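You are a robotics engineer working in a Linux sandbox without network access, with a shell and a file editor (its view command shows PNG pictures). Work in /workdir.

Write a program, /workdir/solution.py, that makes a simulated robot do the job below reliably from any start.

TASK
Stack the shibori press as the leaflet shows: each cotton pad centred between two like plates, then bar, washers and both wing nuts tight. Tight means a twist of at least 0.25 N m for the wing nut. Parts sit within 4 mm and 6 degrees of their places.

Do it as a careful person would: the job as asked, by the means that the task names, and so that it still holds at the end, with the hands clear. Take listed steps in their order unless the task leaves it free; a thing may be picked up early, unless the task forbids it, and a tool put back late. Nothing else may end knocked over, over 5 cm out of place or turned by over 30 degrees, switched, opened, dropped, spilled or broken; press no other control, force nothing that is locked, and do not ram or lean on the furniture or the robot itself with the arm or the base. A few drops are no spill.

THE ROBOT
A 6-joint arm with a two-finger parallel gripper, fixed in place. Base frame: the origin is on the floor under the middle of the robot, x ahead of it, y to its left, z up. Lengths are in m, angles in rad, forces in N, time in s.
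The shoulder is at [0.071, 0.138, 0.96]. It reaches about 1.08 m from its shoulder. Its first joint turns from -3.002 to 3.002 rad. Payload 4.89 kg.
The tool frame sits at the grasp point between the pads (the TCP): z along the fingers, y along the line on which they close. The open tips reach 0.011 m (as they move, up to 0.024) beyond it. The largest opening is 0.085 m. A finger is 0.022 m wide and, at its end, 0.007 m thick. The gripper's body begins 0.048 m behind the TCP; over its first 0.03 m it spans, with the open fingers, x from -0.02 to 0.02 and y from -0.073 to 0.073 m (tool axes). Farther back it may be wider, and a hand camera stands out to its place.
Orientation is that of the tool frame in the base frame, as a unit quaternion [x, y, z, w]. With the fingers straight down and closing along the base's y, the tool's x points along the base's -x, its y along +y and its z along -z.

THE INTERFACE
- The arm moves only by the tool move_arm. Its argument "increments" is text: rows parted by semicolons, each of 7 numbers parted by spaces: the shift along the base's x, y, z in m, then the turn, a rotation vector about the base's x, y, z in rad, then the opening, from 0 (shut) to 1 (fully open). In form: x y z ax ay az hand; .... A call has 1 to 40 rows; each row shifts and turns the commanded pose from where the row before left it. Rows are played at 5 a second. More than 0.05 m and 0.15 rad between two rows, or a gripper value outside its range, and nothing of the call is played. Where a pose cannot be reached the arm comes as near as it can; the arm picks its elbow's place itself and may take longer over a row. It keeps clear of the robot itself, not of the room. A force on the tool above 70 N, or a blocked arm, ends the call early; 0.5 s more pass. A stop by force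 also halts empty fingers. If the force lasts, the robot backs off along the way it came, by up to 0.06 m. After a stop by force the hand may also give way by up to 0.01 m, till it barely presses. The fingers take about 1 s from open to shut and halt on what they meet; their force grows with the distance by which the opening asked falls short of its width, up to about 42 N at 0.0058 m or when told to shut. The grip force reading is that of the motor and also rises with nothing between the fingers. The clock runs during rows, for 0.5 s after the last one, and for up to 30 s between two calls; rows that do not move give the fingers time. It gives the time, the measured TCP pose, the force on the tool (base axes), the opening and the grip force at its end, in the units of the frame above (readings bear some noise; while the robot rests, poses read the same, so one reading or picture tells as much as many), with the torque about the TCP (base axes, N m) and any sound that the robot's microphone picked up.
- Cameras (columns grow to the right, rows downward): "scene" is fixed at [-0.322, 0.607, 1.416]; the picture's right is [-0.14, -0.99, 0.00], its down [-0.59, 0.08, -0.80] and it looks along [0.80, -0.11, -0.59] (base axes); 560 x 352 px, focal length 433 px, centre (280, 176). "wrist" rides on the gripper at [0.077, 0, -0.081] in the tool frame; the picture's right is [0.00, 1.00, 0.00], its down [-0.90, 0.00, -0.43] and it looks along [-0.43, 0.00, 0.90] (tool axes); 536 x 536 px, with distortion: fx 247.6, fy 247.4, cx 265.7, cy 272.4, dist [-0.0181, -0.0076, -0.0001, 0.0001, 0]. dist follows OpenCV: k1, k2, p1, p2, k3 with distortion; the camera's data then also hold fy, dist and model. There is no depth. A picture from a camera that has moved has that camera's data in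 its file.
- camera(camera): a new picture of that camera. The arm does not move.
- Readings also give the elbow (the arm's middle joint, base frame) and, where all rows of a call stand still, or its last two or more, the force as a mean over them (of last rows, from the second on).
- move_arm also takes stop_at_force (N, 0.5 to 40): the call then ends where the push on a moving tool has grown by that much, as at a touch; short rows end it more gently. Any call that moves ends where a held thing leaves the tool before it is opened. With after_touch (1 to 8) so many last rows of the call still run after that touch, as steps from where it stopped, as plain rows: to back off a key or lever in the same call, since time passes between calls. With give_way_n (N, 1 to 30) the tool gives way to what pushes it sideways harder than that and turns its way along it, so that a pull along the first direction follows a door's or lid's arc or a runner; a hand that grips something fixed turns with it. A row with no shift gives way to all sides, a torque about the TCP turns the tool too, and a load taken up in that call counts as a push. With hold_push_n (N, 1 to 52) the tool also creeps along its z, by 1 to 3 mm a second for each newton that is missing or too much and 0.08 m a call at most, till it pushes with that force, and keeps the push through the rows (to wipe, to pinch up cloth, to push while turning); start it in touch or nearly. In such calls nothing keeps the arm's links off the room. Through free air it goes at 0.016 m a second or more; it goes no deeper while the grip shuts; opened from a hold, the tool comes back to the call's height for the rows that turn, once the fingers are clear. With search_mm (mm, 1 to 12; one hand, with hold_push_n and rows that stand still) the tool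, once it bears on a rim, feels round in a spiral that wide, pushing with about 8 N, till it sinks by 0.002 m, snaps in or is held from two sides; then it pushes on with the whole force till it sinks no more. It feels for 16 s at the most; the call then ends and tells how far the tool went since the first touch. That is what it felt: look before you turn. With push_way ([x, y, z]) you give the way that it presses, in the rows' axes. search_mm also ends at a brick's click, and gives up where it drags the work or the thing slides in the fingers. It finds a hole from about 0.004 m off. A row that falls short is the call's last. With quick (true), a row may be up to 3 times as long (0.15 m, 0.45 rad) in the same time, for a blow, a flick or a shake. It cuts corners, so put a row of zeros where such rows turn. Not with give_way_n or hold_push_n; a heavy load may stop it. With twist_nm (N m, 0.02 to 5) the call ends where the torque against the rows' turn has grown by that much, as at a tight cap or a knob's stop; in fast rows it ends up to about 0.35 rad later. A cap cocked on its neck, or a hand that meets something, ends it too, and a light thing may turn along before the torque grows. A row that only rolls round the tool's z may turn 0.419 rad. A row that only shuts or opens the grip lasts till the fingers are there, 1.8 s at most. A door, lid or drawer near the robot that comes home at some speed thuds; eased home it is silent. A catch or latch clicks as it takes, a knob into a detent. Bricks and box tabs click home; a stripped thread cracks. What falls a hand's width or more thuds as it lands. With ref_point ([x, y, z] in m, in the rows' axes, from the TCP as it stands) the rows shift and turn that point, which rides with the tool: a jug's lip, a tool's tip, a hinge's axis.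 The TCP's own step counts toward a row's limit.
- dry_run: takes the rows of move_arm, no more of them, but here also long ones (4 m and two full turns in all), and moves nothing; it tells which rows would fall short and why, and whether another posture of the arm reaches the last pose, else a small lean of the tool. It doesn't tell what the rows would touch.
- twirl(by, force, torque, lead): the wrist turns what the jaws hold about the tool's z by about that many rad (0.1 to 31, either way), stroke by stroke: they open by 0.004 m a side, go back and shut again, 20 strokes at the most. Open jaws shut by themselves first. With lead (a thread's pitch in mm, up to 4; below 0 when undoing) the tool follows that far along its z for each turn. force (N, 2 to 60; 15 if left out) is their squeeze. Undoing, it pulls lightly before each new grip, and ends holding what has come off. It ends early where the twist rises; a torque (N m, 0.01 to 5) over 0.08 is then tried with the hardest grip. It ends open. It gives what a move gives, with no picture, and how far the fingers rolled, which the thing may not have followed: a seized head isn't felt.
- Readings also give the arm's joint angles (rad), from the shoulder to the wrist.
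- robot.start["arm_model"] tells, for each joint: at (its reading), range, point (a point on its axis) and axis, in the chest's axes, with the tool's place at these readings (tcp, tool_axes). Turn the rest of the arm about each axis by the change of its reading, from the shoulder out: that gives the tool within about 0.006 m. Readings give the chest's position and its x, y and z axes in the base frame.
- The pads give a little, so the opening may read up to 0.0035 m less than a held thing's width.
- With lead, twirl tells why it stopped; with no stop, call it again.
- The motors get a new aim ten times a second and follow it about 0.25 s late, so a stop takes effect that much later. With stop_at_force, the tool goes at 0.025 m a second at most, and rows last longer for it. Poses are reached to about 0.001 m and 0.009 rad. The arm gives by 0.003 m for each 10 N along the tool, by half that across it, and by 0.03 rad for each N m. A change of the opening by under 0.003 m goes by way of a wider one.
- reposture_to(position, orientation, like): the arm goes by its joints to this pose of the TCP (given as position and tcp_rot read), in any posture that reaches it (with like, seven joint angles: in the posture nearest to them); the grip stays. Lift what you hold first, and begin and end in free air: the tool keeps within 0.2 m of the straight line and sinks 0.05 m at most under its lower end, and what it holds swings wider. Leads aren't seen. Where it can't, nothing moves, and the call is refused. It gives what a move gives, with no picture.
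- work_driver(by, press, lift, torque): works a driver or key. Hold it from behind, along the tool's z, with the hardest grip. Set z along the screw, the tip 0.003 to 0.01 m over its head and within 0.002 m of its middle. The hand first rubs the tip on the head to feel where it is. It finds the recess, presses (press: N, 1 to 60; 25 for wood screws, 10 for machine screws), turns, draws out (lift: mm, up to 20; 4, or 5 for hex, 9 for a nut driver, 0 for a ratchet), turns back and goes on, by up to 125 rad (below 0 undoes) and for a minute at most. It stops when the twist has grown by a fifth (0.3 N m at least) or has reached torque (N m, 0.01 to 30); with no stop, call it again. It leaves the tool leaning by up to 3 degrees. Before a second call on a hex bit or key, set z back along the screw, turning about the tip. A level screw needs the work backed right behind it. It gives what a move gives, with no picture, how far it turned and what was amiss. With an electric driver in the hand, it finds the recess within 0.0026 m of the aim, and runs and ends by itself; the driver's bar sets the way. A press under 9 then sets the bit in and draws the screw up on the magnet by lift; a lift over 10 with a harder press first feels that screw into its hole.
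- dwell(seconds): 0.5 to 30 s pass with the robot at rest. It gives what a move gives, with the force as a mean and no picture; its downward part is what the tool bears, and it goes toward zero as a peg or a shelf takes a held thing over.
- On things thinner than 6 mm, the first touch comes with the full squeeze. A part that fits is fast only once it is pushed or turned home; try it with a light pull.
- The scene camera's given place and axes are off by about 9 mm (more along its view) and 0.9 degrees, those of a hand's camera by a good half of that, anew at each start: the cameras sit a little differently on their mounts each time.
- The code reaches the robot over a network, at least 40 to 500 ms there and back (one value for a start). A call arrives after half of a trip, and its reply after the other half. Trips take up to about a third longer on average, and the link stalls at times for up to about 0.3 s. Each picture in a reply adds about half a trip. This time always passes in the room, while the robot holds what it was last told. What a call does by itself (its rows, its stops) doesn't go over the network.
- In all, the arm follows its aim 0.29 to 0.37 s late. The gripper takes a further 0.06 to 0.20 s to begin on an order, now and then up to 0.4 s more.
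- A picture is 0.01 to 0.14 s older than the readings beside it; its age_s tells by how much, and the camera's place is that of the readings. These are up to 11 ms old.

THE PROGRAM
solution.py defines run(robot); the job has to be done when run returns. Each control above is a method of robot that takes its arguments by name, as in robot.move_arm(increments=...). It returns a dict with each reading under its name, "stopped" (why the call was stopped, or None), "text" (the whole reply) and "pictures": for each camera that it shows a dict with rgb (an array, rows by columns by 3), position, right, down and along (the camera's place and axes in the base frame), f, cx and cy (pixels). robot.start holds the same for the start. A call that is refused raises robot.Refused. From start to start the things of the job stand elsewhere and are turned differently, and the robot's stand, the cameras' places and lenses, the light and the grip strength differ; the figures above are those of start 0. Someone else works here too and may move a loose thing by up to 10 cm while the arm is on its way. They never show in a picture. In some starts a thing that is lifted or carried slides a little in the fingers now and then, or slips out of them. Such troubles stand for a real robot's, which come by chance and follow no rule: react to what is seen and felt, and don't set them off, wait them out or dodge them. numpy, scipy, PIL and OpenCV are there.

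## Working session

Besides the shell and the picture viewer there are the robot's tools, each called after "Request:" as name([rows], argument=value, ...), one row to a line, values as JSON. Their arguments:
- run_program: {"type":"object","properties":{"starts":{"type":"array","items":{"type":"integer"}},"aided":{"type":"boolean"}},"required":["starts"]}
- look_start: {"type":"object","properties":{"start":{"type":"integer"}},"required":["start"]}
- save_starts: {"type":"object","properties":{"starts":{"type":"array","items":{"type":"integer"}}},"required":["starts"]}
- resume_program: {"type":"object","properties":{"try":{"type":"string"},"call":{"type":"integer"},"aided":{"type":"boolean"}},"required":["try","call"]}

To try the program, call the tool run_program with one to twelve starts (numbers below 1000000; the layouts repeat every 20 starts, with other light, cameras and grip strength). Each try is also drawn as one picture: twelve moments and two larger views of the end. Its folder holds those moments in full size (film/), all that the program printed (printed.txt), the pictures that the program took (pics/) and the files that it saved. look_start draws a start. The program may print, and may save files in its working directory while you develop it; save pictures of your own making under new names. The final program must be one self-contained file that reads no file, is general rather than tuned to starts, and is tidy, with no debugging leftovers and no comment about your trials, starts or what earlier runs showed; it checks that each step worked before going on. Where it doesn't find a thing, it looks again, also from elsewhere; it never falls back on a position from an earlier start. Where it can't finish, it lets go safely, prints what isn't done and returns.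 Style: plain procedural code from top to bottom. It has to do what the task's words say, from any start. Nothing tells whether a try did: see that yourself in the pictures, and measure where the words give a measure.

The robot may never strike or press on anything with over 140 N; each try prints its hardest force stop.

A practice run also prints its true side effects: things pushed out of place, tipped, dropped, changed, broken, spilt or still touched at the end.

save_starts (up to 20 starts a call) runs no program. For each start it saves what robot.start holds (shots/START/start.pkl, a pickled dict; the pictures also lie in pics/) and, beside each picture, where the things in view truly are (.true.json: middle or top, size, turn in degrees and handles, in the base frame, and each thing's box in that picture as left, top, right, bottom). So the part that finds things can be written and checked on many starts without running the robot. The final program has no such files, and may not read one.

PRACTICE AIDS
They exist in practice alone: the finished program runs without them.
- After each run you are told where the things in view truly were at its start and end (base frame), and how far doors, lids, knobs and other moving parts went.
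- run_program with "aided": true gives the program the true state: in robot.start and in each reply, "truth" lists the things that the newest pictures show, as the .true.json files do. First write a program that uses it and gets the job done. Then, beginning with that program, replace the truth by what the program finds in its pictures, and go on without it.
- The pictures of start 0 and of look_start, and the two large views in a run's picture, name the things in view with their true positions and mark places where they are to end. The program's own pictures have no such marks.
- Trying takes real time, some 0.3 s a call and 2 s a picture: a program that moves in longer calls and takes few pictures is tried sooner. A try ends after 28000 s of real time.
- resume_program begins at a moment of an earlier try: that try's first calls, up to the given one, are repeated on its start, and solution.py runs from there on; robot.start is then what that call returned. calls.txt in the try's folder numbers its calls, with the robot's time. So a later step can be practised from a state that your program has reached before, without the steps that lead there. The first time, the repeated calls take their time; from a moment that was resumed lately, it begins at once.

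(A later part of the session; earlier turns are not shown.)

```bash
cd /workdir; sed -n 860,1260p dev/main.py
```

```text
    room.loose.sort(key=lambda item: apart(item.p, room.press.p))
    room.rests = [thing('rests', item.p - REST_HEIGHT * UP, item.R) for item in room.loose if item.kind in PLATES]
    room.pegs = [thing('peg', item.p - REST_HEIGHT * UP, item.R) for item in room.loose if item.kind == 'washer']
    room.leaflet = thing('leaflet', room.centre, turn(room.yaw * UP))


def resting_heights():
    """Where a part can lie level: on the table, the board, the rests, the base or the stack."""
    return [room.level + height for height in (-BOARD_HEIGHT, 0, REST_HEIGHT, SLAB_HEIGHT)] + [
        place_of(len(room.stack)).p[2]]


def lumps(kind, views, centre, half, cell):
    """The lumps of space, biggest first, that have the kind's colour from every side and are no known thing."""
    centre = np.r_[centre[:2], room.level]
    grid = bench_grid(centre, half, cell)[:, :, None] + np.arange(0, 0.16, cell)[:, None] * UP
    known = [room.press, room.leaflet] + room.stack + room.loose
    # A pixel is marked 2 if it has the colour, 0 if not, and 1 if it glares or shows a known thing of that colour.
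    marks = []
    for view in views:
        eye, axes = camera_of(view)
        glare = (kind != 'pad') & (view.image.min(2) > 1.1 * view.grey.max())
        mark = np.maximum(2 * (likeness(kind, view, view.image).prod(0) > 0.5), glare).astype(np.uint8)
        mark = cv2.dilate(mark, np.ones((3, 3)))
        for other in known:
            if other.kind in (kind, *ALIKE.get(kind, ())) and (other.p - eye) @ axes[:, 2] > 0.12:
                for solid in KINDS[other.kind].solids:
                    outline = cv2.convexHull(pixels(view, other.p + solid @ other.R.T).astype(np.int32))
                    cv2.polylines(cv2.fillConvexPoly(mark, outline, 1), [outline], True, 1, 7)
        u, v = np.moveaxis(np.clip(pixels(view, grid) + 0.5, 0, np.array(mark.shape[::-1]) - 1).astype(int), -1, 0)
        marks.append(mark[v, u])
    leaflet = solids_of(room.leaflet)[0]
    likely = (np.array(marks) == 2).sum(0) >= 2
    likely[likely] = outside(leaflet, grid[likely]) > 0.015
    votes, points = np.zeros(likely.shape), grid[likely]
    for view, mark in zip(views, marks):
        # The leaflet's drawings have all the colours, so what is seen in front of them does not count.
        drawn = hidden(leaflet, view.eye + 3 * (points - view.eye), view.eye)
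        vote = np.array([-2, 0, 1])[np.minimum(mark[likely], 2 - drawn)]
        votes[likely] += vote * in_sight(view, points, None, known)[1]
    labels, _ = ndimage.label(votes >= 2, np.ones((3, 3, 3)))
    sizes = np.bincount(labels.ravel())[1:]
    return [grid[labels == 1 + k] for k in np.argsort(-sizes)[:3] if sizes[k] * cell ** 3 > 5e-7]


def tumbled(kind, points):
    """Poses of a part that fills those points, rolled any way."""
    if kind == 'nut':
        directions, rolls = [heading(a) for a in np.arange(12) * np.pi / 6], (0.6, 1.57, 2.1, 2.8)
    else:
        directions = np.linalg.svd(points - points.mean(0), full_matrices=False)[2][:1]
        rolls = np.arange(-1.4, 1.6, 0.35)
    poses = []
    for along, roll in product(directions, rolls):
        across = unit(np.cross(UP, along))
        R = np.array([along, across, np.cross(along, across)]).T @ turn([roll, 0, 0])
        poses.append(thing(kind, points.mean(0) - 0.45 * KINDS[kind].height * R[:, 2], R))
    return poses


def identify(kind, views, spot, hints):
    """A part of that kind, not known yet, that the views show lying any way up near the spot; or None."""
    known = [room.press] + room.stack + room.loose
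    guesses = list(hints)
    for height in resting_heights()[1:]:
        guesses += search(kind, views, np.r_[spot[:2], height], (0.14, 0.14), 2, known)
    for points in lumps(kind, views, spot, (0.14, 0.14), 0.003)[:2] if kind != 'washer' else ():
        guesses += tumbled(kind, points)
    for guess in guesses:
        fit([guess], views, FREE, known)
    # A part that leans is often matched along one edge only, so it is also tried rolled about its edges.
    m, best = KINDS[kind], []
    for guess in sorted(guesses, key=lambda item: -item.support):
        if guess.support < 0.7 and not m.small and all(apart(guess.p, other.p) > 0.01 for other in best):
            best.append(guess)
    for guess, side, roll in product(best[:3], (-1, 1), (-1.2, -0.8, -0.4, 0.4, 0.8, 1.2)):
        guesses.append(swung(guess, guess.p + guess.R @ [0, side * m.width / 2, m.top], roll * guess.R[:, 0]))
        fit(guesses[-1:], views, FREE, known)
    for guess in sorted(guesses, key=lambda item: -item.support)[:6]:
        item = measure(guess, views, resting_heights(), known)
        if confirmed(item, views, known) and is_new(item):
            return item
    return None


def views_around(spot, round_number):
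    """Pictures of a spot from above and from three sides, a little different in each round."""
    arm.gap = FULL_GAP
    out = room.yaw + np.pi / 2 + (0.0, 0.25, -0.25)[round_number % 3]
    return [view_from(spot, 0.29, out + swing, ahead=ahead)
            for swing, ahead in ((0, 0.0), (1.3, 0.17), (0, 0.17), (-1.3, 0.17))]


def examine(kind, spot, hints, round_number):
    """Looks around a spot, again if a tilted part lies well off it, and notes the part that it finds."""
    for _ in range(2):
        item = identify(kind, views_around(spot, round_number), spot, hints)
        if not item or tilt_of(item.R) < STEEP or apart(item.p, spot) < 0.06:
            break
        spot, hints = item.p, [item]
    if item:
        room.loose = [item] + [other for other in room.loose if not overlaps(item, other)]


def overlaps(item, other, depth=0.0035):
    return any(outside(planes, points_of(item)).min() < -depth for planes in solids_of(other))


def is_new(item):
    """Whether the item is none of the known parts and has room to lie there; seen well, it may oust a loose part."""
    twins = [other for other in room.stack + room.loose if other.kind == item.kind and apart(item.p, other.p) < 0.012]
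    in_the_way = [room.press] + room.stack + (room.loose if item.support < 0.7 else [])
    return (points_of(item)[:, 2].min() > room.level - BOARD_HEIGHT - 0.004
            and all(item.p[2] > twin.p[2] + 0.0075 for twin in twins)
            and not any(overlaps(item, other) for other in in_the_way))


def propped_washers(views):
    """A washer that stands on its rim against the slab, where it shows only in views that face it; or none."""
    found = []
    for side, tilt in product(range(4), (1.0, 1.3)):
        R, (length, depth) = room.press.R @ turn(side * np.pi / 2 * UP), np.roll([0.1, 0.055], side)
        for x in np.arange(-length, length, 0.005):
            p = room.press.p + R @ [x, -depth - 0.012 * np.cos(tilt), 0.012 * np.sin(tilt)]
            item = thing('washer', p, R @ turn([tilt, 0, 0]))
            used = face_on(item, views, 0.3)
            fit([item], used, PROPPED, [room.press] + room.stack, reaches=(3, 2, 2))
            if item.support > 0.33 and len(face_on(item, used, 0.15)) == len(used) > 1:
                found.append(item)
    return sorted(found, key=lambda item: -item.support)[:1]


def find_again(kind, round_number):
    """Looks the bench over for a part of that kind that has moved or fallen, and notes what else has moved."""
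    arm.gap = FULL_GAP
    views = sweep(round_number)
    if not press_unmoved(views[1], room.stack):
        find_press(views, room.stack)
    seen = [item for sort in dict.fromkeys(still_to_do())
            for item in detect(sort, views, still_to_do().count(sort), [0.0, REST_HEIGHT], LOOSE)]
    room.loose = [old for old in room.loose if tilt_of(old.R) > STEEP
                  or any(item.kind == old.kind and apart(item.p, old.p) < 0.006 for item in seen)]
    strays = [item for item in seen if is_new(item)]
    room.loose += [item for item in strays if item.kind != kind]
    strays = [item for item in strays if item.kind == kind]
    coloured = lumps(kind, views, room.centre, (0.55, 0.3), 0.006) if kind != 'washer' else []
    examined = []
    for spot in [item.p for item in strays] + [points.mean(0) for points in coloured] + [room.press.p]:
        if missing(kind) and all(apart(spot, other) > 0.06 for other in examined):
            examined.append(spot)
            examine(kind, spot, [item for item in strays if apart(item.p, spot) < 0.1], round_number)
    if kind == 'washer' and missing(kind):
        out = room.yaw + np.pi / 2
        views += [view_from(room.press.p + along * heading(room.yaw) + across * heading(out), 0.3, out, ahead=0)
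                  for along, across in ((-0.13, -0.14), (-0.13, 0.11), (0.13, 0.11), (0.13, -0.14))]
        room.loose = propped_washers(views) + room.loose


def missing(kind):
    return sum(item.kind == kind for item in room.loose) < still_to_do().count(kind)


# ---------------------------------------------------------------- picking up

def floor_under(item):
    """The height of the board, or of the table if the item has left the board."""
    on_board = points_of(item)[:, 2].min() > room.level - BOARD_HEIGHT / 2
    return room.level if on_board else room.level - BOARD_HEIGHT


def times_tried(p, R):
    """How often the hand has gone for the present part in about that pose."""
    return sum(np.linalg.norm(p - q) < 0.012 and abs(R[:, 1] @ Q[:, 1]) > 0.9 and R[:, 2] @ Q[:, 2] > 0.97
               for q, Q in arm.tried)


def grip_pose(item):
    """The square grip on the item that is in reach, keeps clearest of other things and turns the wrist least."""
    m = KINDS[item.kind]
    level = turn(yaw_of(room.press.R if item.kind == 'washer' else item.R) * UP)
    if tilt_of(item.R) > (0.15 if m.small else 0.03):
        level = item.R
    # Low on the rods, a pad is held off its middle so that the camera stays clear of them.
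    shift = 0.02 if item.kind == 'pad' and len(room.stack) == 1 else 0.0
    dodges = ((0, 0), (-0.006, 0), (0.006, 0)) if m.small else ((0, 0), (0, -0.1), (0, 0.1))
    options = []
    for yaw, half, (aside, lean) in product(m.yaws, (0, np.pi), dodges):
        R = level @ hand(yaw + half) @ turn([lean, 0, 0])
        sag = FINGER * abs(R[2, 0]) + (m.width / 2 + 0.012) * abs(R[2, 1])
        tips = max(m.tips, floor_under(item) + 0.0007 + sag - item.p[2])
        p = item.p + tips * level[:, 2] - tip_reach(m.width) * R[:, 2] + (shift + aside) * R[:, 0]
        wrist = abs(wrist_turn(p, R))
        if wrist > 2.6 or lean and tips + m.width / 2 * abs(lean) > m.height - 0.003:
            continue
        if apart(p, arm.p) < 0.03:
            wrist += 2 * np.linalg.norm(rotvec(R @ arm.R.T))
        for spare in (0.014, 0.008):
            room_left = min(clearance(gap, p + 0.003 * UP, R, surroundings()) for gap in (m.width + spare, m.width))
            cost = wrist + 1000 * max(0.003 - room_left, 0) + 300 * (abs(aside) + tips - spare) + 12 * abs(lean)
            options.append((cost + 2 * times_tried(p, R) + 100 * (not reachable(p, R)), p, R, m.width + spare))
    return min(options, key=lambda option: option[0])[1:]


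def remeasure(item, views):
    """The item as the views show it, or None. Its height is only put in question if it seems to have moved."""
    others = [room.press] + room.stack + room.loose
    known = min(resting_heights(), key=lambda height: abs(height - item.p[2]))
    if abs(known - item.p[2]) < 0.001 and tilt_of(item.R) < 0.001:
        seen = thing(item.kind, item.p, item.R)
        fit([seen], views, FLAT, others, reaches=(5, 3, 2, 2))
        if apart(seen.p, item.p) < 0.002 and confirmed(seen, views, others):
            return seen
    seen = measure(item, views, {room.level, room.level + REST_HEIGHT, known}, others)
    return seen if confirmed(seen, views, others) else None


def sight(item):
    """Goes just over the item and measures it there, or from higher up if it does not show well; None if it is gone."""
    for attempt in range(3):
        p, R, arm.gap = grip_pose(item)
        above = p - max(0.03, KINDS[item.kind].height + 0.015) * R[:, 2]
        if attempt and apart(above, arm.p) < 0.006 and np.linalg.norm(rotvec(R @ arm.R.T)) < 0.15:
            break
        travel(above, R)
        seen = remeasure(item, [look()])
        if not seen:
            arm.gap, yaw = FULL_GAP, bearing(item.p)
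            return remeasure(item, [view_from(item.p, 0.29, yaw + swing, ahead=ahead)
                                    for swing, ahead in ((-0.8, 0.0), (0.8, 0.1))])
        item = seen
    return item


def lift(item):
    """Raises what has just been gripped, feeling its way until it is free of the press; False if it is stuck."""
    clear = overhead(arm.p, arm.R)[0][2] if apart(item.p, room.press.p) < 0.13 else arm.p[2] + 0.02
    return move((np.r_[arm.p[:2], clear], arm.R), step=0.005, rest=0, stop_at_force=10)


def pick(item):
    """Checks the item, grips it squarely and lifts it; False if it is not there or not held."""
    m, item = KINDS[item.kind], sight(item)
    if not item:
        return False
    p, R, arm.gap = grip_pose(item)
    arm.tried.append((p, R))
    ready = p - (m.height - m.tips + 0.004) * R[:, 2]
    if apart(ready, arm.p) > 0.02 or np.linalg.norm(rotvec(R @ arm.R.T)) > 0.2:
        travel(ready, R)
    else:
        move((ready, R), step=0.005, stop_at_force=8)
    settle(ready, R, tolerance=0.0008)
    move((p, R), step=0.003, stop_at_force=6)
    if np.linalg.norm(arm.p - p) > 0.003:
        return False
    settle(p, R, tolerance=0.001)
    if item.kind == 'washer' and abs(item.p[2] - room.level - REST_HEIGHT) > 0.002:
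        # A washer that is off its peg is so thin that the fingertips have to touch what it lies on.
        lower(p[2] - 0.005, 0.001, 3)
    if not close_fingers() or not gripping(item.kind):
        return False
    # The fingers bring the part to their middle and square it up.
    inside = arm.R.T @ (item.p - arm.p) * [1, 0, 1]
    twist = yaw_of(DOWN @ arm.R.T @ item.R)
    if item.kind == 'washer':
        twist = 0.0
    else:
        twist += min((wrap(-yaw - twist, np.pi) for yaw in m.yaws), key=abs)
    arm.held = thing(item.kind, inside, DOWN @ turn(twist * UP))
    return lift(item) and gripping(item.kind)


# ---------------------------------------------------------------- parts that lie badly

def flattest(kind, held_R):
    """The hand's lean, of those it can take near the bench, that brings a held part nearest to lying flat."""
    leans = product(np.linspace(-0.95, 0.6, 12), [0]) if kind == 'nut' else product(*[np.linspace(-0.45, 0.45, 7)] * 2)
    return max((hand(0, lean) @ turn([side, 0, 0]) for lean, side in leans), key=lambda R: (R @ held_R)[2, 2])


def spots_on(item):
    """Points along the item's middle at which the hand may take it, each with a cost for being off its centre."""
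    m = KINDS[item.kind]
    if m.small:
        return [(item.p + height * item.R[:, 2], 0) for height in ((0.006, 0.014) if item.kind == 'nut' else (0.0015,))]
    shifts = (0, -0.015, 0.015, -0.03, 0.03, -0.042, 0.042, -0.056, 0.056, -0.07, 0.07)
    return [(item.p + item.R @ [x, 0, m.height / 2], 20 * abs(x)) for x in shifts[:5 if item.kind == 'pad' else None]]


def clearest(options, things, gripped=()):
    """Of the options (cost, gap, p, R) the cheapest that is clear of the things, or None; untried ones come first."""
    before = [*things, *gripped]
    costs = [cost + 0.3 * abs(wrist_turn(p, R)) + 2 * times_tried(p, R) for cost, _, p, R in options]
    best, least = None, np.inf
    for k in np.argsort(costs):
        _, gap, p, R = options[k]
        if costs[k] < least and abs(wrist_turn(p, R)) < 2.6 - 0.3 * tilt_of(R @ DOWN) and reachable(p, R):
            room_left = clearance(gap, p, R, before)
            if room_left > 0 and gap > 0:
                room_left = min(room_left, clearance(max(gap - 0.019, 0), p, R, things))
            cost = costs[k] + 300 * max(0.004 - room_left, 0)
            way_in = (p - back * R[:, 2] + up * UP for back, up in ((0.02, 0), (0.04, 0), (0.04, 0.03), (0.04, 0.06)))
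            if room_left > 0 and cost < least and all(clearance(gap, q, R, before) > 0 for q in way_in):
                best, least = (gap, p, R), cost
    return best


def pinch(item, line, R):
    """The grips (cost, gap, p, R), at several depths, whose fingers go down along that line in that attitude."""
    section = (points_of(item) - line) @ R
    section = section[np.abs(section[:, 0]) < FINGER]
    left, right = section[:, 1].min(), section[:, 1].max()
    sag = FINGER * abs(R[2, 0]) + ((right - left) / 2 + 0.017) * abs(R[2, 1]) - (left + right) / 2 * R[2, 1]
    deepest = min(section[:, 2].max() - 0.001, (floor_under(item) + 0.001 + sag - line[2]) / R[2, 2])
    for rise in range(5):
        between = section - [0, 0, deepest - 0.003 * rise]
        between = between[between[:, 2] < 0]
        if len(between) < 6:
            return
        low, high = between[:, 1].min(), between[:, 1].max()
        touches = [between[np.abs(between[:, 1] - y) < 0.0015].mean(0) for y in (low, high)]
        bite = min(min(-z, FINGER - abs(x)) for x, _, z in touches)
        skew = np.linalg.norm((touches[1] - touches[0])[::2]) / max(high - low, 0.003)
        if bite > 0.002 and high - low < FULL_GAP - 0.012:
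            p = line + R @ [0, (low + high) / 2, deepest - 0.003 * rise - tip_reach(high - low)]
            yield 4 * skew + 500 * max(0.005 - bite, 0) + 0.1 * rise, min(high - low + 0.016, FULL_GAP), p, R


def pinches(item):
    """The grips (cost, gap, p, R) on a part that lies any way up; those that let it be laid flat cost less."""
    along = np.cross(item.R[:, 2], UP) if item.kind == 'washer' else item.R[:, 0]
    if KINDS[item.kind].small:
        attitudes = product(np.arange(16) * np.pi / 8, (0, -0.3, 0.3, -0.6, 0.6, -0.95), [0])
        asides = (0, -0.007, 0.007)
    else:
        attitudes, asides = product((0, np.pi), (0, -0.3, 0.3), (0, -0.2, 0.2, -0.4, 0.4, -0.6, 0.6)), (0,)
    options = []
    for swing, lean, side in attitudes:
        R = hand(np.arctan2(along[1], along[0]) + swing, lean) @ turn([side, 0, 0])
        tilt = tilt_of(flattest(item.kind, R.T @ item.R) @ R.T @ item.R)
        effort = 3 * tilt + 3 * (tilt > TOPPLE) + 0.5 * abs(lean) + abs(side)
        for (spot, off_centre), aside in product(spots_on(item), asides):
            options += [(effort + off_centre + cost, *grip) for cost, *grip in pinch(item, spot + aside * R[:, 0], R)]
    return options


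def touches(item):
    """The poses (cost, gap, p, R) in which the lowest point of the shut fingertips is just over the part."""
    points, spots, yaw = points_of(item), spots_on(item), yaw_of(item.R)
    if KINDS[item.kind].small:
        middle, yaw = points.mean(0), yaw_of(room.press.R)
        rim = [points[np.argmax(points @ heading(yaw + angle))] for angle in np.arange(8) * np.pi / 4]
        spots = [(middle, 0)] + [(middle + 0.7 * (point - middle), 0.6) for point in rim]
    options = []
    for spot, cost in spots:
        over = np.r_[spot[:2], points[np.linalg.norm((points - spot)[:, :2], axis=1) < 0.03, 2].max() + 0.003]
        for swing, lean, side in product(np.arange(8) * np.pi / 4, *[(0, -0.3, 0.3, -0.6, 0.6)] * 2):
            R = hand(yaw + swing, lean) @ turn([side, 0, 0])
            corner = np.r_[-np.sign(R[2, :2].round(3)) * [FINGER, FINGERTIP], tip_reach(0)]
            options.append((cost + abs(lean) + abs(side), 0, over - R @ corner, R))
    return options


def ways_out(item):
    """Level shifts, the shortest first, that take a part past the other things to where it can be gripped squarely."""
    small, flat = KINDS[item.kind].small, turn(yaw_of(item.R) * UP)
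    yaw, depth, step = (yaw_of(room.press.R), 0.002, 0.004) if small else (yaw_of(item.R), 0.0035, 0.01)
    # For each way that is still open: how many steps in a row have left the part free to be gripped.
    ways = dict.fromkeys(yaw + np.arange(8) * np.pi / 4, 0)
    for length in np.arange(step, 0.19, step):
        for angle in list(ways):
            p = item.p + length * heading(angle)
            lying = thing(item.kind, p if small and on_slab(p) else np.r_[p[:2], room.level], flat)
            ways[angle] = 0 if lies_badly(lying) else ways[angle] + 1
            if any(overlaps(thing(item.kind, p, item.R), other, depth) for other in surroundings()):
                del ways[angle]
            elif ways[angle] == 2:
                del ways[angle]
                yield p - item.p
    for length in (0.04, 0.012):
        yield length * unit((item.p - room.press.p) * [1, 1, 0])


def reach_in(gap, p, R):
    """Brings the fingers, along their own line, to a pose among other things; False if they do not get there."""
    arm.gap = gap
    arm.tried.append((p, R))
    if travel(p - 0.04 * R[:, 2], R):
        move((p - 0.008 * R[:, 2], R), step=0.005, stop_at_force=6)
        settle(p - 0.008 * R[:, 2], R, tolerance=0.0008)
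        move((p, R), step=0.003, stop_at_force=6)
    return np.linalg.norm(arm.p - p) < 0.006


def stroke(shift):
    """Moves the fingertips by that shift while they press down on a part; stops where it sticks."""
    count = int(np.ceil(np.linalg.norm(shift) / 0.012))
    for step in [np.zeros(3)] + [shift / count] * count:
        pushed = play([np.r_[step / 3, 0, 0, 0]] * 3, hold_push_n=6, push_way=[0, 0, -1])
        if not pushed or np.hypot(*arm.reading['contact_force'][:2]) > 11:
            break
```

```bash
cd /workdir; sed -n 1260,1640p dev/main.py; cat dev/tail.py
```

```text
            break
    move((arm.p + 0.004 * UP, arm.R), step=0.002)


def drag(item):
    """Presses the shut fingertips on a part that is too hemmed in to be gripped, and draws it out."""
    options = [option for option in touches(item) if clearance(*option[1:], surroundings()) > 0]
    for shift in ways_out(item):
        passed = [thing(other.kind, other.p - s * shift, other.R) for other in surroundings() for s in (0, 0.3, 0.6, 1)]
        choice = clearest(options, passed)
        if choice:
            if reach_in(*choice) and lower(arm.p[2] - 0.025, 0.002, 4):
                stroke(shift)
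            return
    travel(*overhead(item.p, arm.R))


def shift_aside(item):
    """Takes a part that lies badly to a free spot, or at least draws it out to where it can be gripped."""
    choice = clearest(pinches(item), surroundings(), [item])
    if not choice:
        return drag(item)
    if reach_in(*choice) and close_fingers():
        arm.held = thing(item.kind, arm.R.T @ (item.p - arm.p), arm.R.T @ item.R)
        free = move((arm.p - 0.04 * arm.R[:, 2], arm.R), step=0.005, stop_at_force=10) and lift(item)
        if free and arm.reading['finger_gap'] > 0.001:
            set_aside()


def lies_badly(item):
    """Whether the item is too steep, or too hemmed in, for a square grip."""
    p, R, gap = grip_pose(item)
    room_left = min(clearance(opening, p + 0.003 * UP, R, surroundings()) for opening in (gap, KINDS[item.kind].width))
    return tilt_of(item.R) > STEEP or room_left < 0.001


def set_aside():
    """Lays the held part down, as flat as the hand can bring it, where a plate has been taken away."""
    attitude = flattest(arm.held.kind, arm.held.R)
    attitude = turn(-yaw_of(attitude @ arm.held.R) * UP) @ attitude
    others = cKDTree(np.vstack([points_of(other) for other in [room.press] + room.loose])[:, :2])
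    options = []
    for rests, swing in product(room.rests, np.arange(0, 8, 1 if KINDS[arm.held.kind].small else 4) * np.pi / 4):
        R = turn(swing * UP) @ rests.R @ attitude
        points = points_of(arm.held) @ R.T
        p = rests.p - np.r_[points.mean(0)[:2], points[:, 2].min()]
        free = min(others.query((p + points)[:, :2])[0].min(), 0.04)
        free += clearance(FULL_GAP, p, R, [room.press, room.leaflet] + room.stack + room.loose)
        wrist = abs(wrist_turn(p, R))
        # The hand has most room far from the leaflet, and leaning away from it.
        cost = 0.2 * wrist - 100 * free + apart(p, arm.p) + (5 * rests.p - R[:, 2]) @ heading(room.yaw + np.pi / 2)
        options.append((cost + 100 * (wrist > 2.3 or not reachable(p + 0.2 * UP, R)), p, R))
    _, p, R = min(options, key=lambda option: option[0])
    travel(p + 0.03 * UP, R)
    if arm.reading['finger_gap'] > 0.001:
        lower(p[2] - 0.03, 0.002, 4)
    fingers(arm.reading['finger_gap'] + 0.025)


# ---------------------------------------------------------------- stacking

def place_of(index):
    """Where that part of the order belongs."""
    kind, along = ORDER[index]
    height = SLAB_HEIGHT + sum(KINDS[below].height for below, x in ORDER[:index] if x in (0, along))
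    return thing(kind, room.press.p + room.press.R @ [along, 0, height], room.press.R)


def tool_for(goal, height):
    """The tool's pose that holds the part over its goal, with its underside at that height."""
    R = goal.R @ arm.held.R.T
    if goal.kind == 'nut':
        R = turn((np.pi / 2 - wrist_turn(goal.p, R)) * UP) @ R
    elif abs(wrist_turn(goal.p, R)) > np.pi / 2:
        R = turn(np.pi * UP) @ R
    return np.array([goal.p[0], goal.p[1], height]) - R @ arm.held.p, R


def measure_held():
    """Finds the held part, which may have slid or tipped in the fingers; returns the view that shows it, or None."""
    p, R = arm.p, arm.R
    for swing in (0.0, 0.8, -0.8):
        if swing:
            move((p, turn(swing * UP) @ R))
        view = look()
        expected, view.held = view.held, None
        slid = [swung(thing(expected.kind, expected.p + sag * arm.R[:, 2], expected.R), arm.p + 0.015 * arm.R[:, 2],
                      angle * arm.R[:, 1]) for sag, angle in product((0, 0.005), (-0.3, -0.15, 0, 0.15, 0.3))]
        view.held = item = candidates(expected, view, 0.02, [], slid)[0]
        if item.support > 0.47:
            arm.held = thing(item.kind, arm.R.T @ (item.p - arm.p), arm.R.T @ item.R)
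            return view
    return None


def enter_rods(goal, feel):
    """Brings the held part's holes down over the tips of the rods; False if it sits on them."""
    tips = room.level + ROD_HEIGHT
    p, R = tool_for(goal, tips + 0.003)
    move((p, R), step=0.004, stop_at_force=5)
    settle(p, R, 0.0 if KINDS[goal.kind].small else ROD)
    lower(p[2] - 0.009, 0.001, 4)
    if held_part().p[2] > tips - 0.003 and feel and gripping(goal.kind):
        play([], rest=5, hold_push_n=6, search_mm=3)
    return held_part().p[2] < tips - 0.003


def place(index):
    """Carries the held part to the press and sets it down in its place; False if that failed."""
    kind = ORDER[index][0]
    tips = room.level + ROD_HEIGHT
    for attempt in range(4):
        goal = place_of(index)
        travel(*tool_for(goal, tips + 0.02))
        view = measure_held() if gripping(kind) else None
        if not view:
            return False
        if not press_unmoved(view, room.stack):
            find_press([view], room.stack)
            continue
        p, R = tool_for(goal, goal.p[2] + 0.004)
        move((np.r_[p[:2], arm.p[2]], R))
        if kind == 'pad':
            move((p, R), step=0.005, stop_at_force=6)
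            settle(p, R, 0.03, 0.0007)
        elif not enter_rods(goal, feel=attempt > 0 or KINDS[kind].small):
            continue
        seat = tips - THREAD_START if kind == 'nut' else goal.p[2]
        for _ in range(3):
            if gripping(kind) and held_part().p[2] > seat + 0.002:
                lower(arm.p[2] - (held_part().p[2] - seat) - 0.003, 0.003, 5)
        if not gripping(kind) or held_part().p[2] < seat + 0.004:
            return gripping(kind)
    return False


def inspect(goal):
    """Looks from several sides for a part at or near its goal on the press; returns it as it lies, or None."""
    below = [item for item in room.stack if item is not goal]
    arm.gap = FULL_GAP
    for swing in (0.0, 1.0, -0.6):
        wrist = wrap(yaw_of(room.press.R) - bearing(goal.p), np.pi)
        R = hand(bearing(goal.p) + wrist - swing * np.sign(wrist))
        travel(np.r_[goal.p[:2], room.level + CARRY_HEIGHT] - 0.02 * R[:, 0], R)
        view = look()
        if swing == 0 and not press_unmoved(view, below + [goal]):
            find_press([view], below + [goal])
            continue
        others = [room.press] + below
        for item in candidates(goal, view, 0.03, others):
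            if item.p[2] > goal.p[2] - 0.005 and confirmed(item, [view], others):
                return item
    return None


# ---------------------------------------------------------------- the wing nuts

def twist():
    """The twist that the nut still returns when the hand has come to rest."""
    play([], rest=10)
    return arm.reading['moment'][2]


def yielding():
    """A shift that takes off some of the sideways force on the hand."""
    return 0.35 * COMPLIANCE * np.array(arm.reading['contact_force']) * [1, 1, 0]


def roll(angle, shift, **options):
    count = int(np.ceil(abs(angle) / 0.3))
    return play([np.r_[shift, 0, 0, angle] / count] * count, **options)


def regrip():
    """Lets go of the nut, goes back by half a turn and takes hold of it again."""
    shift = yielding()
    fingers(KINDS['nut'].width + 0.012)
    roll(np.pi, shift, rest=1)
    fingers(0)


def advance(nut, angle, **options):
    """Turns the gripped nut on by up to that angle; False if it is not in the fingers or the turn was cut short."""
    if wrist_turn(arm.p, arm.R) < -1.2:
        regrip()
    if arm.reading['finger_gap'] < HUB - 0.004:
        return False
    before = wrist_turn(arm.p, arm.R)
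    angle = min(angle, before + np.pi / 2)
    whole = roll(-angle, yielding() - angle * LEAD * UP, **options)
    turned = before - wrist_turn(arm.p, arm.R)
    nut.p, nut.R = nut.p - turned * LEAD * UP, turn(-turned * UP) @ nut.R
    return whole


def run_down(nut, seat):
    """Turns the gripped nut briskly until it is at its seat or begins to bear."""
    for _ in range(30):
        free = (nut.p[2] - seat) / LEAD
        if free < 0.3 or not advance(nut, free, twist_nm=SNUG):
            return


def tighten(nut, limit):
    """Turns the gripped nut gently, by a turn at most; True once it returns that twist."""
    for _ in range(80):
        if arm.reading['moment'][2] > limit and twist() > limit:
            return True
        if not advance(nut, 0.08):
            break
    return False


def grip_nut(index):
    """Checks a nut that sits on its rod and takes hold of its hub, with the wings along the pads."""
    nut = room.stack[index]
    seen = inspect(nut)
    if not seen or not arrived(seen, place_of(index)):
        return False
    nut.p, nut.R = np.r_[place_of(index).p[:2], nut.p[2]], turn(yaw_of(seen.R) * UP)
    middle = bearing(nut.p) + 0.5
    R = hand(middle + wrap(yaw_of(nut.R) - middle, np.pi))
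    p = nut.p + (0.0035 + tip_reach(HUB)) * UP
    arm.gap = KINDS['nut'].width + 0.012
    if not travel(p + 0.022 * UP, R):
        return False
    move((p, R), step=0.003, stop_at_force=6)
    settle(p, R, tolerance=0.0006)
    fingers(0)
    return abs(arm.reading['finger_gap'] - HUB) < 0.004


def tighten_both():
    """Tightens the nuts in turn and in stages, so that the bar stays level, until each is tight after the other."""
    tight = 0
    for visit in range(16):
        index = len(ORDER) - 2 + visit % 2
        nut, limit = room.stack[index], STAGES[min(visit // 2, len(STAGES) - 1)]
        held = grip_nut(index)
        if held:
            run_down(nut, place_of(index).p[2])
        tight = tight + 1 if held and tighten(nut, limit) and limit == STAGES[-1] else 0
        let_go()
        if tight == 3:
            return
    raise RuntimeError('the wing nuts could not be tightened')


# ---------------------------------------------------------------- the job

def fetch(item, index):
    """Picks the item up and puts it on the press; returns where it should be now, or None if it did not get there."""
    if not pick(item):
        return None
    if not place(index):
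        if gripping(item.kind):
            set_aside()
        return None
    goal = place_of(index)
    if item.kind == 'nut':
        nut = thing('nut', np.r_[goal.p[:2], room.level + ROD_HEIGHT - THREAD_START], held_part().R)
        run_down(nut, goal.p[2])
        return nut
    return goal


def arrived(item, goal):
    """Whether the item is where it belongs. A nut only has to be on its rod."""
    if item.kind == 'nut':
        return apart(item.p, goal.p) < 0.003 and item.p[2] < room.level + ROD_HEIGHT - 0.008
    return in_place(item, goal)


def pad_on_top():
    return len(room.stack) > 0 and room.stack[-1].kind == 'pad'


def pad_in_place(index, views):
    """Whether a pad in the stack, which no rods hold, still lies where it belongs."""
    goal = place_of(index)
    others = [room.press] + room.stack[:index] + room.stack[index + 1:]
    guesses = [swung(goal, goal.p + goal.R @ [x, y, 0], angle * UP)
               for x, y, angle in [(0, 0, 0), *product((-0.03, 0.03), (-0.03, 0.03), (-0.1, 0.1))]]
    for guess in guesses:
        fit([guess], views, FLAT, others, reaches=(5, 3, 2, 2))
    pad = max(guesses, key=lambda item: item.support)
    return pad.support > 0.33 and apart(pad.p, goal.p) < 0.003 and abs(wrap(yaw_of(pad.R) - yaw_of(goal.R))) < 0.055


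def take_off():
    """Takes the uppermost part off the press and lays it aside."""
    item = room.stack.pop()
    for attempt in range(4):
        if pick(item):
            set_aside()
        let_go()
        spot = arm.p
        if not inspect(place_of(len(room.stack))):
            return examine(item.kind, spot, [], attempt)
    raise RuntimeError('the %s could not be taken off again' % KINDS[item.kind].name)


def check_pads():
    """Looks at the stacked pads from the sides, and unstacks down to one that twice shows out of its place."""
    suspects = [index for index, item in enumerate(room.stack) if item.kind == 'pad']
    for round_number in range(2):
        if suspects:
            views = views_around(room.press.p, round_number)
            if not press_unmoved(views[0], room.stack):
                find_press(views, room.stack)
            suspects = [index for index in suspects if not pad_in_place(index, views)]
    if suspects:
        while len(room.stack) > suspects[0] + 1:
            take_off()
        examine('pad', room.press.p, [room.stack.pop()], 0)
    return not suspects


def stack_next():
    """Gets the next part into its place, finding it anew whenever it has moved or slipped."""
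    index = len(room.stack)
    kind, spots, arm.tried = ORDER[index][0], [], []
    for attempt in range(12):
        if missing(kind):
            find_again(kind, attempt)
        item = next((item for item in room.loose if item.kind == kind), None)
        if not item or missing(kind) and attempt < 3:
            continue
        on_press = apart(item.p, room.press.p) < 0.1 and item.p[2] > room.level + SLAB_HEIGHT / 2
        if attempt and not on_press and not KINDS[kind].small and not check_pads():
            return
        room.loose = [other for other in room.loose if other is not item]
        if not arrived(item, place_of(index)):
            failures = sum(apart(item.p, spot) < 0.005 for spot in spots)
            spots.append(item.p)
            goal = None
            if lies_badly(item) or failures > (2 if KINDS[kind].small else 1):
                shift_aside(item)
            elif on_press and pad_on_top():
                if pick(item):
                    set_aside()
            else:
                goal = fetch(item, index)
            let_go()
            item = inspect(goal) if goal else None
        if item and arrived(item, place_of(index)):
            room.stack.append(item)
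            if kind == 'bar':
                check_pads()
            return
        examine(kind, arm.p, [item] if item else [], attempt)
    raise RuntimeError('the %s could not be put in its place' % KINDS[kind].name)


def run(robot):
    vars(arm).update(robot=robot, gap=FULL_GAP, held=None, tried=[])
    vars(room).update(mount=np.zeros(6), grey=None, press=None, level=None, stack=[], loose=[])
    note(robot.start)
    measure_arm(robot.start)
    arm.eye = arm.R.T @ (np.array(robot.start['pictures']['wrist']['position']) - arm.p)
    try:
        find_bench()
        views = calibrate()
        find_press(views, [])
        take_stock(views)
        for _ in range(3 * len(ORDER)):
            if still_to_do():
                stack_next()
        if still_to_do():
            raise RuntimeError('a pad keeps shifting')
        tighten_both()
        print('The press is stacked and both wing nuts are tight.')
    except (RuntimeError, robot.Refused) as trouble:
        left = [KINDS[kind].name for kind in still_to_do()]
        print('Not done: %s. Still to do: %s.' % (trouble, ', '.join(left + ['tightening the wing nuts'])))
    if room.level is not None:
        if arm.held and gripping(arm.held.kind) and held_part().p[2] > room.level + ROD_HEIGHT:
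            set_aside()
        let_go()
        move((arm.p + 0.08 * UP, arm.R))


# ---- development logging
import pickle as _pk, time as _tm
np.set_printoptions(suppress=True, linewidth=220, precision=1)
_views = []
_lines = []
def _t(it):
    if it is None: return 'None'
    return '%s(%.1f %.1f %.1f y%.1f t%.1f s%.2f)' % (it.kind, *(it.p * 1e3), np.degrees(yaw_of(it.R)), np.degrees(tilt_of(it.R)), it.support)
def _log(*a):
    _lines.append(' '.join(['%6.1f' % arm.reading['clock'], *map(str, a)]))
def _hook(name, after):
    f = globals()[name]
    def g(*a, **k):
        r = f(*a, **k); after(r, *a, **k); return r
    globals()[name] = g
def _state():
    r = arm.reading
    return 'p%s F%s M%s gap%.1f %s' % (arm.p * 1e3, np.array(r['contact_force']), r['moment'], r['finger_gap'] * 1e3, (r['stopped'] or '')[:60])
def _held():
    h = arm.held
    return 'none' if not h else '%s rot%s' % (h.p * 1e3, np.degrees(rotvec(DOWN @ h.R)))
def _look(r, *a, **k):
    c = SimpleNamespace(**vars(r)); c.image = np.clip(np.round(r.image), 0, 255).astype(np.uint8)
    _views.append(c); _log('   pic', len(_views) - 1)
_hook('look', _look)
_hook('find_bench', lambda r: _log('bench', room.centre * 1e3, np.degrees(room.yaw)))
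_hook('calibrate', lambda r: _log('mount', room.mount * 1e3, 'bench', room.centre * 1e3))
_hook('find_press', lambda r, v, o: _log('PRESS', _t(room.press)))
_hook('take_stock', lambda r, v: _log('STOCK', *map(_t, room.loose)))
_hook('confirmed', lambda r, it, v, o=(): _log('   conf', _t(it), r) if len(v) <= 4 and room.press else None)
_hook('pick', lambda r, it: _log('pick' if r else 'PICK FAILED', _t(it), _state(), _held()))
_hook('measure_held', lambda r: _log('  held' if r else '  HELD NOT SEEN', _held(), r and 's%.2f' % r.held.support))
_hook('press_unmoved', lambda r, v, o: None if r else _log('  PRESS MOVED'))
_hook('settle', lambda r, p, R, *a, **k: _log('   settle', (p - arm.p) * 1e3, np.degrees(rotvec(R @ arm.R.T)), _state()))
_hook('lower', lambda r, *a: _log('   lower', r, _state()))
_hook('enter_rods', lambda r, *a, **k: _log('  entered' if r else '  NOT ENTERED', _state()))
_hook('place', lambda r, i: _log('place' if r else 'PLACE FAILED', i, _state(), 'z-goal %.1f' % ((held_part().p[2] - place_of(i).p[2]) * 1e3)))
_hook('inspect', lambda r, g: _log('inspect', len(room.stack), _t(r), None if r is None else (room.press.R.T @ (r.p - g.p) * 1e3, bool(in_place(r, g)))))
_hook('twist', lambda r: _log('   twist %.3f wrist %.2f' % (r, wrist_turn(arm.p, arm.R))))
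_hook('roll', lambda r, a, *b, **k: _log('   roll %.2f w%.2f' % (a, wrist_turn(arm.p, arm.R)), _state()) if a < 0 else None)
_hook('run_down', lambda r, n, *a: _log('run_down', _t(n), _state()))
_hook('tighten', lambda r, n, *a: _log('tighten', r, _t(n), _state()))
_hook('find_again', lambda r, k, n: _log('AGAIN', k, n, *map(_t, room.loose)))
_hook('lumps', lambda r, k, v, c, h, cell: _log('  lumps', k, [(len(p), p.mean(0) * 1e3) for p in r]))
_hook('identify', lambda r, k, v, s, h: _log('  EXAMINE', k, s * 1e3, len(_views) - 4, _t(r), [_t(x) for x in h]))
_hook('close_fingers', lambda r: None if r else _log('  CLOSE FAILED', _state()))
_hook('clearest', lambda r, o, t, g=(): _log('  clearest', len(o), r and (round(r[0] * 1e3), r[1] * 1e3, r[2][:, 2] * 100)))
_hook('check_pads', lambda r: _log('check_pads', r, len(room.stack)))
_hook('pad_in_place', lambda r, i, v: _log('  pad_in_place', i, r))
_hook('take_off', lambda r: _log('take_off', len(room.stack)))
_hook('stroke', lambda r, s: _log('  stroke', s @ room.press.R * 1e3, _state()))
_hook('identify', lambda r, *a: r and _log('    at', (r.p - room.press.p) @ room.press.R * 1e3))
_hook('reach_in', lambda r, *a: _log('  reach_in', r, _state()))
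for _n in ('grip_nut', 'set_aside', 'regrip', 'shift_aside', 'drag'):
    _hook(_n, lambda r, *a, _n=_n: _log(_n, r, _state()))
_hook('play', lambda r, *a, **k: _log('   STOP', arm.reading['stopped'][:100]) if not r and not k else None)
_hook('note', lambda r, reading: _log('   SOUND', reading.get('sound')) if reading.get('sound') else None)
_hook('note', lambda r, reading: _log('   SHORT', [v[:90] for k, v in reading.items() if 'out of reach' in k]) if any('out of reach' in k for k in reading) else None)
def _pads(views):
    out = []
    for i in (1, 4, 7):
        if i < len(room.stack):
            g = place_of(i); p = thing('pad', g.p, g.R)
            fit([p], views, FLAT, [room.press] + room.stack[:i] + room.stack[i + 1:], reaches=(5, 3, 2, 2))
            out.append('%s %.1f s%.2f' % ((g.R.T @ (p.p - g.p) * 1e3)[:2], np.degrees(wrap(yaw_of(p.R) - yaw_of(g.R))), p.support))
    return out
_hook('pad_in_place', lambda r, i, v: _log('  PADS', *_pads(v)) if i == 1 else None)
_hook('tighten_both', lambda r: _log('  PADS END', *_pads(views_around(room.press.p, 0))))
_run = run
def run(robot):
    try:
        _run(robot)
    finally:
        open('log.txt', 'w').write('\n'.join(_lines) + '\n')
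        _pk.dump(dict(views=_views, room=vars(room), arm={k: v for k, v in vars(arm).items() if k != 'robot'}), open('log.pkl', 'wb'))
        print([l[:22] for l in _lines if 'DROPPED' in l])
        print('end', arm.reading['clock'], [l[:24] for l in _lines if 'FAILED' in l or 'NOT ' in l or 'MOVED' in l][:8])
```

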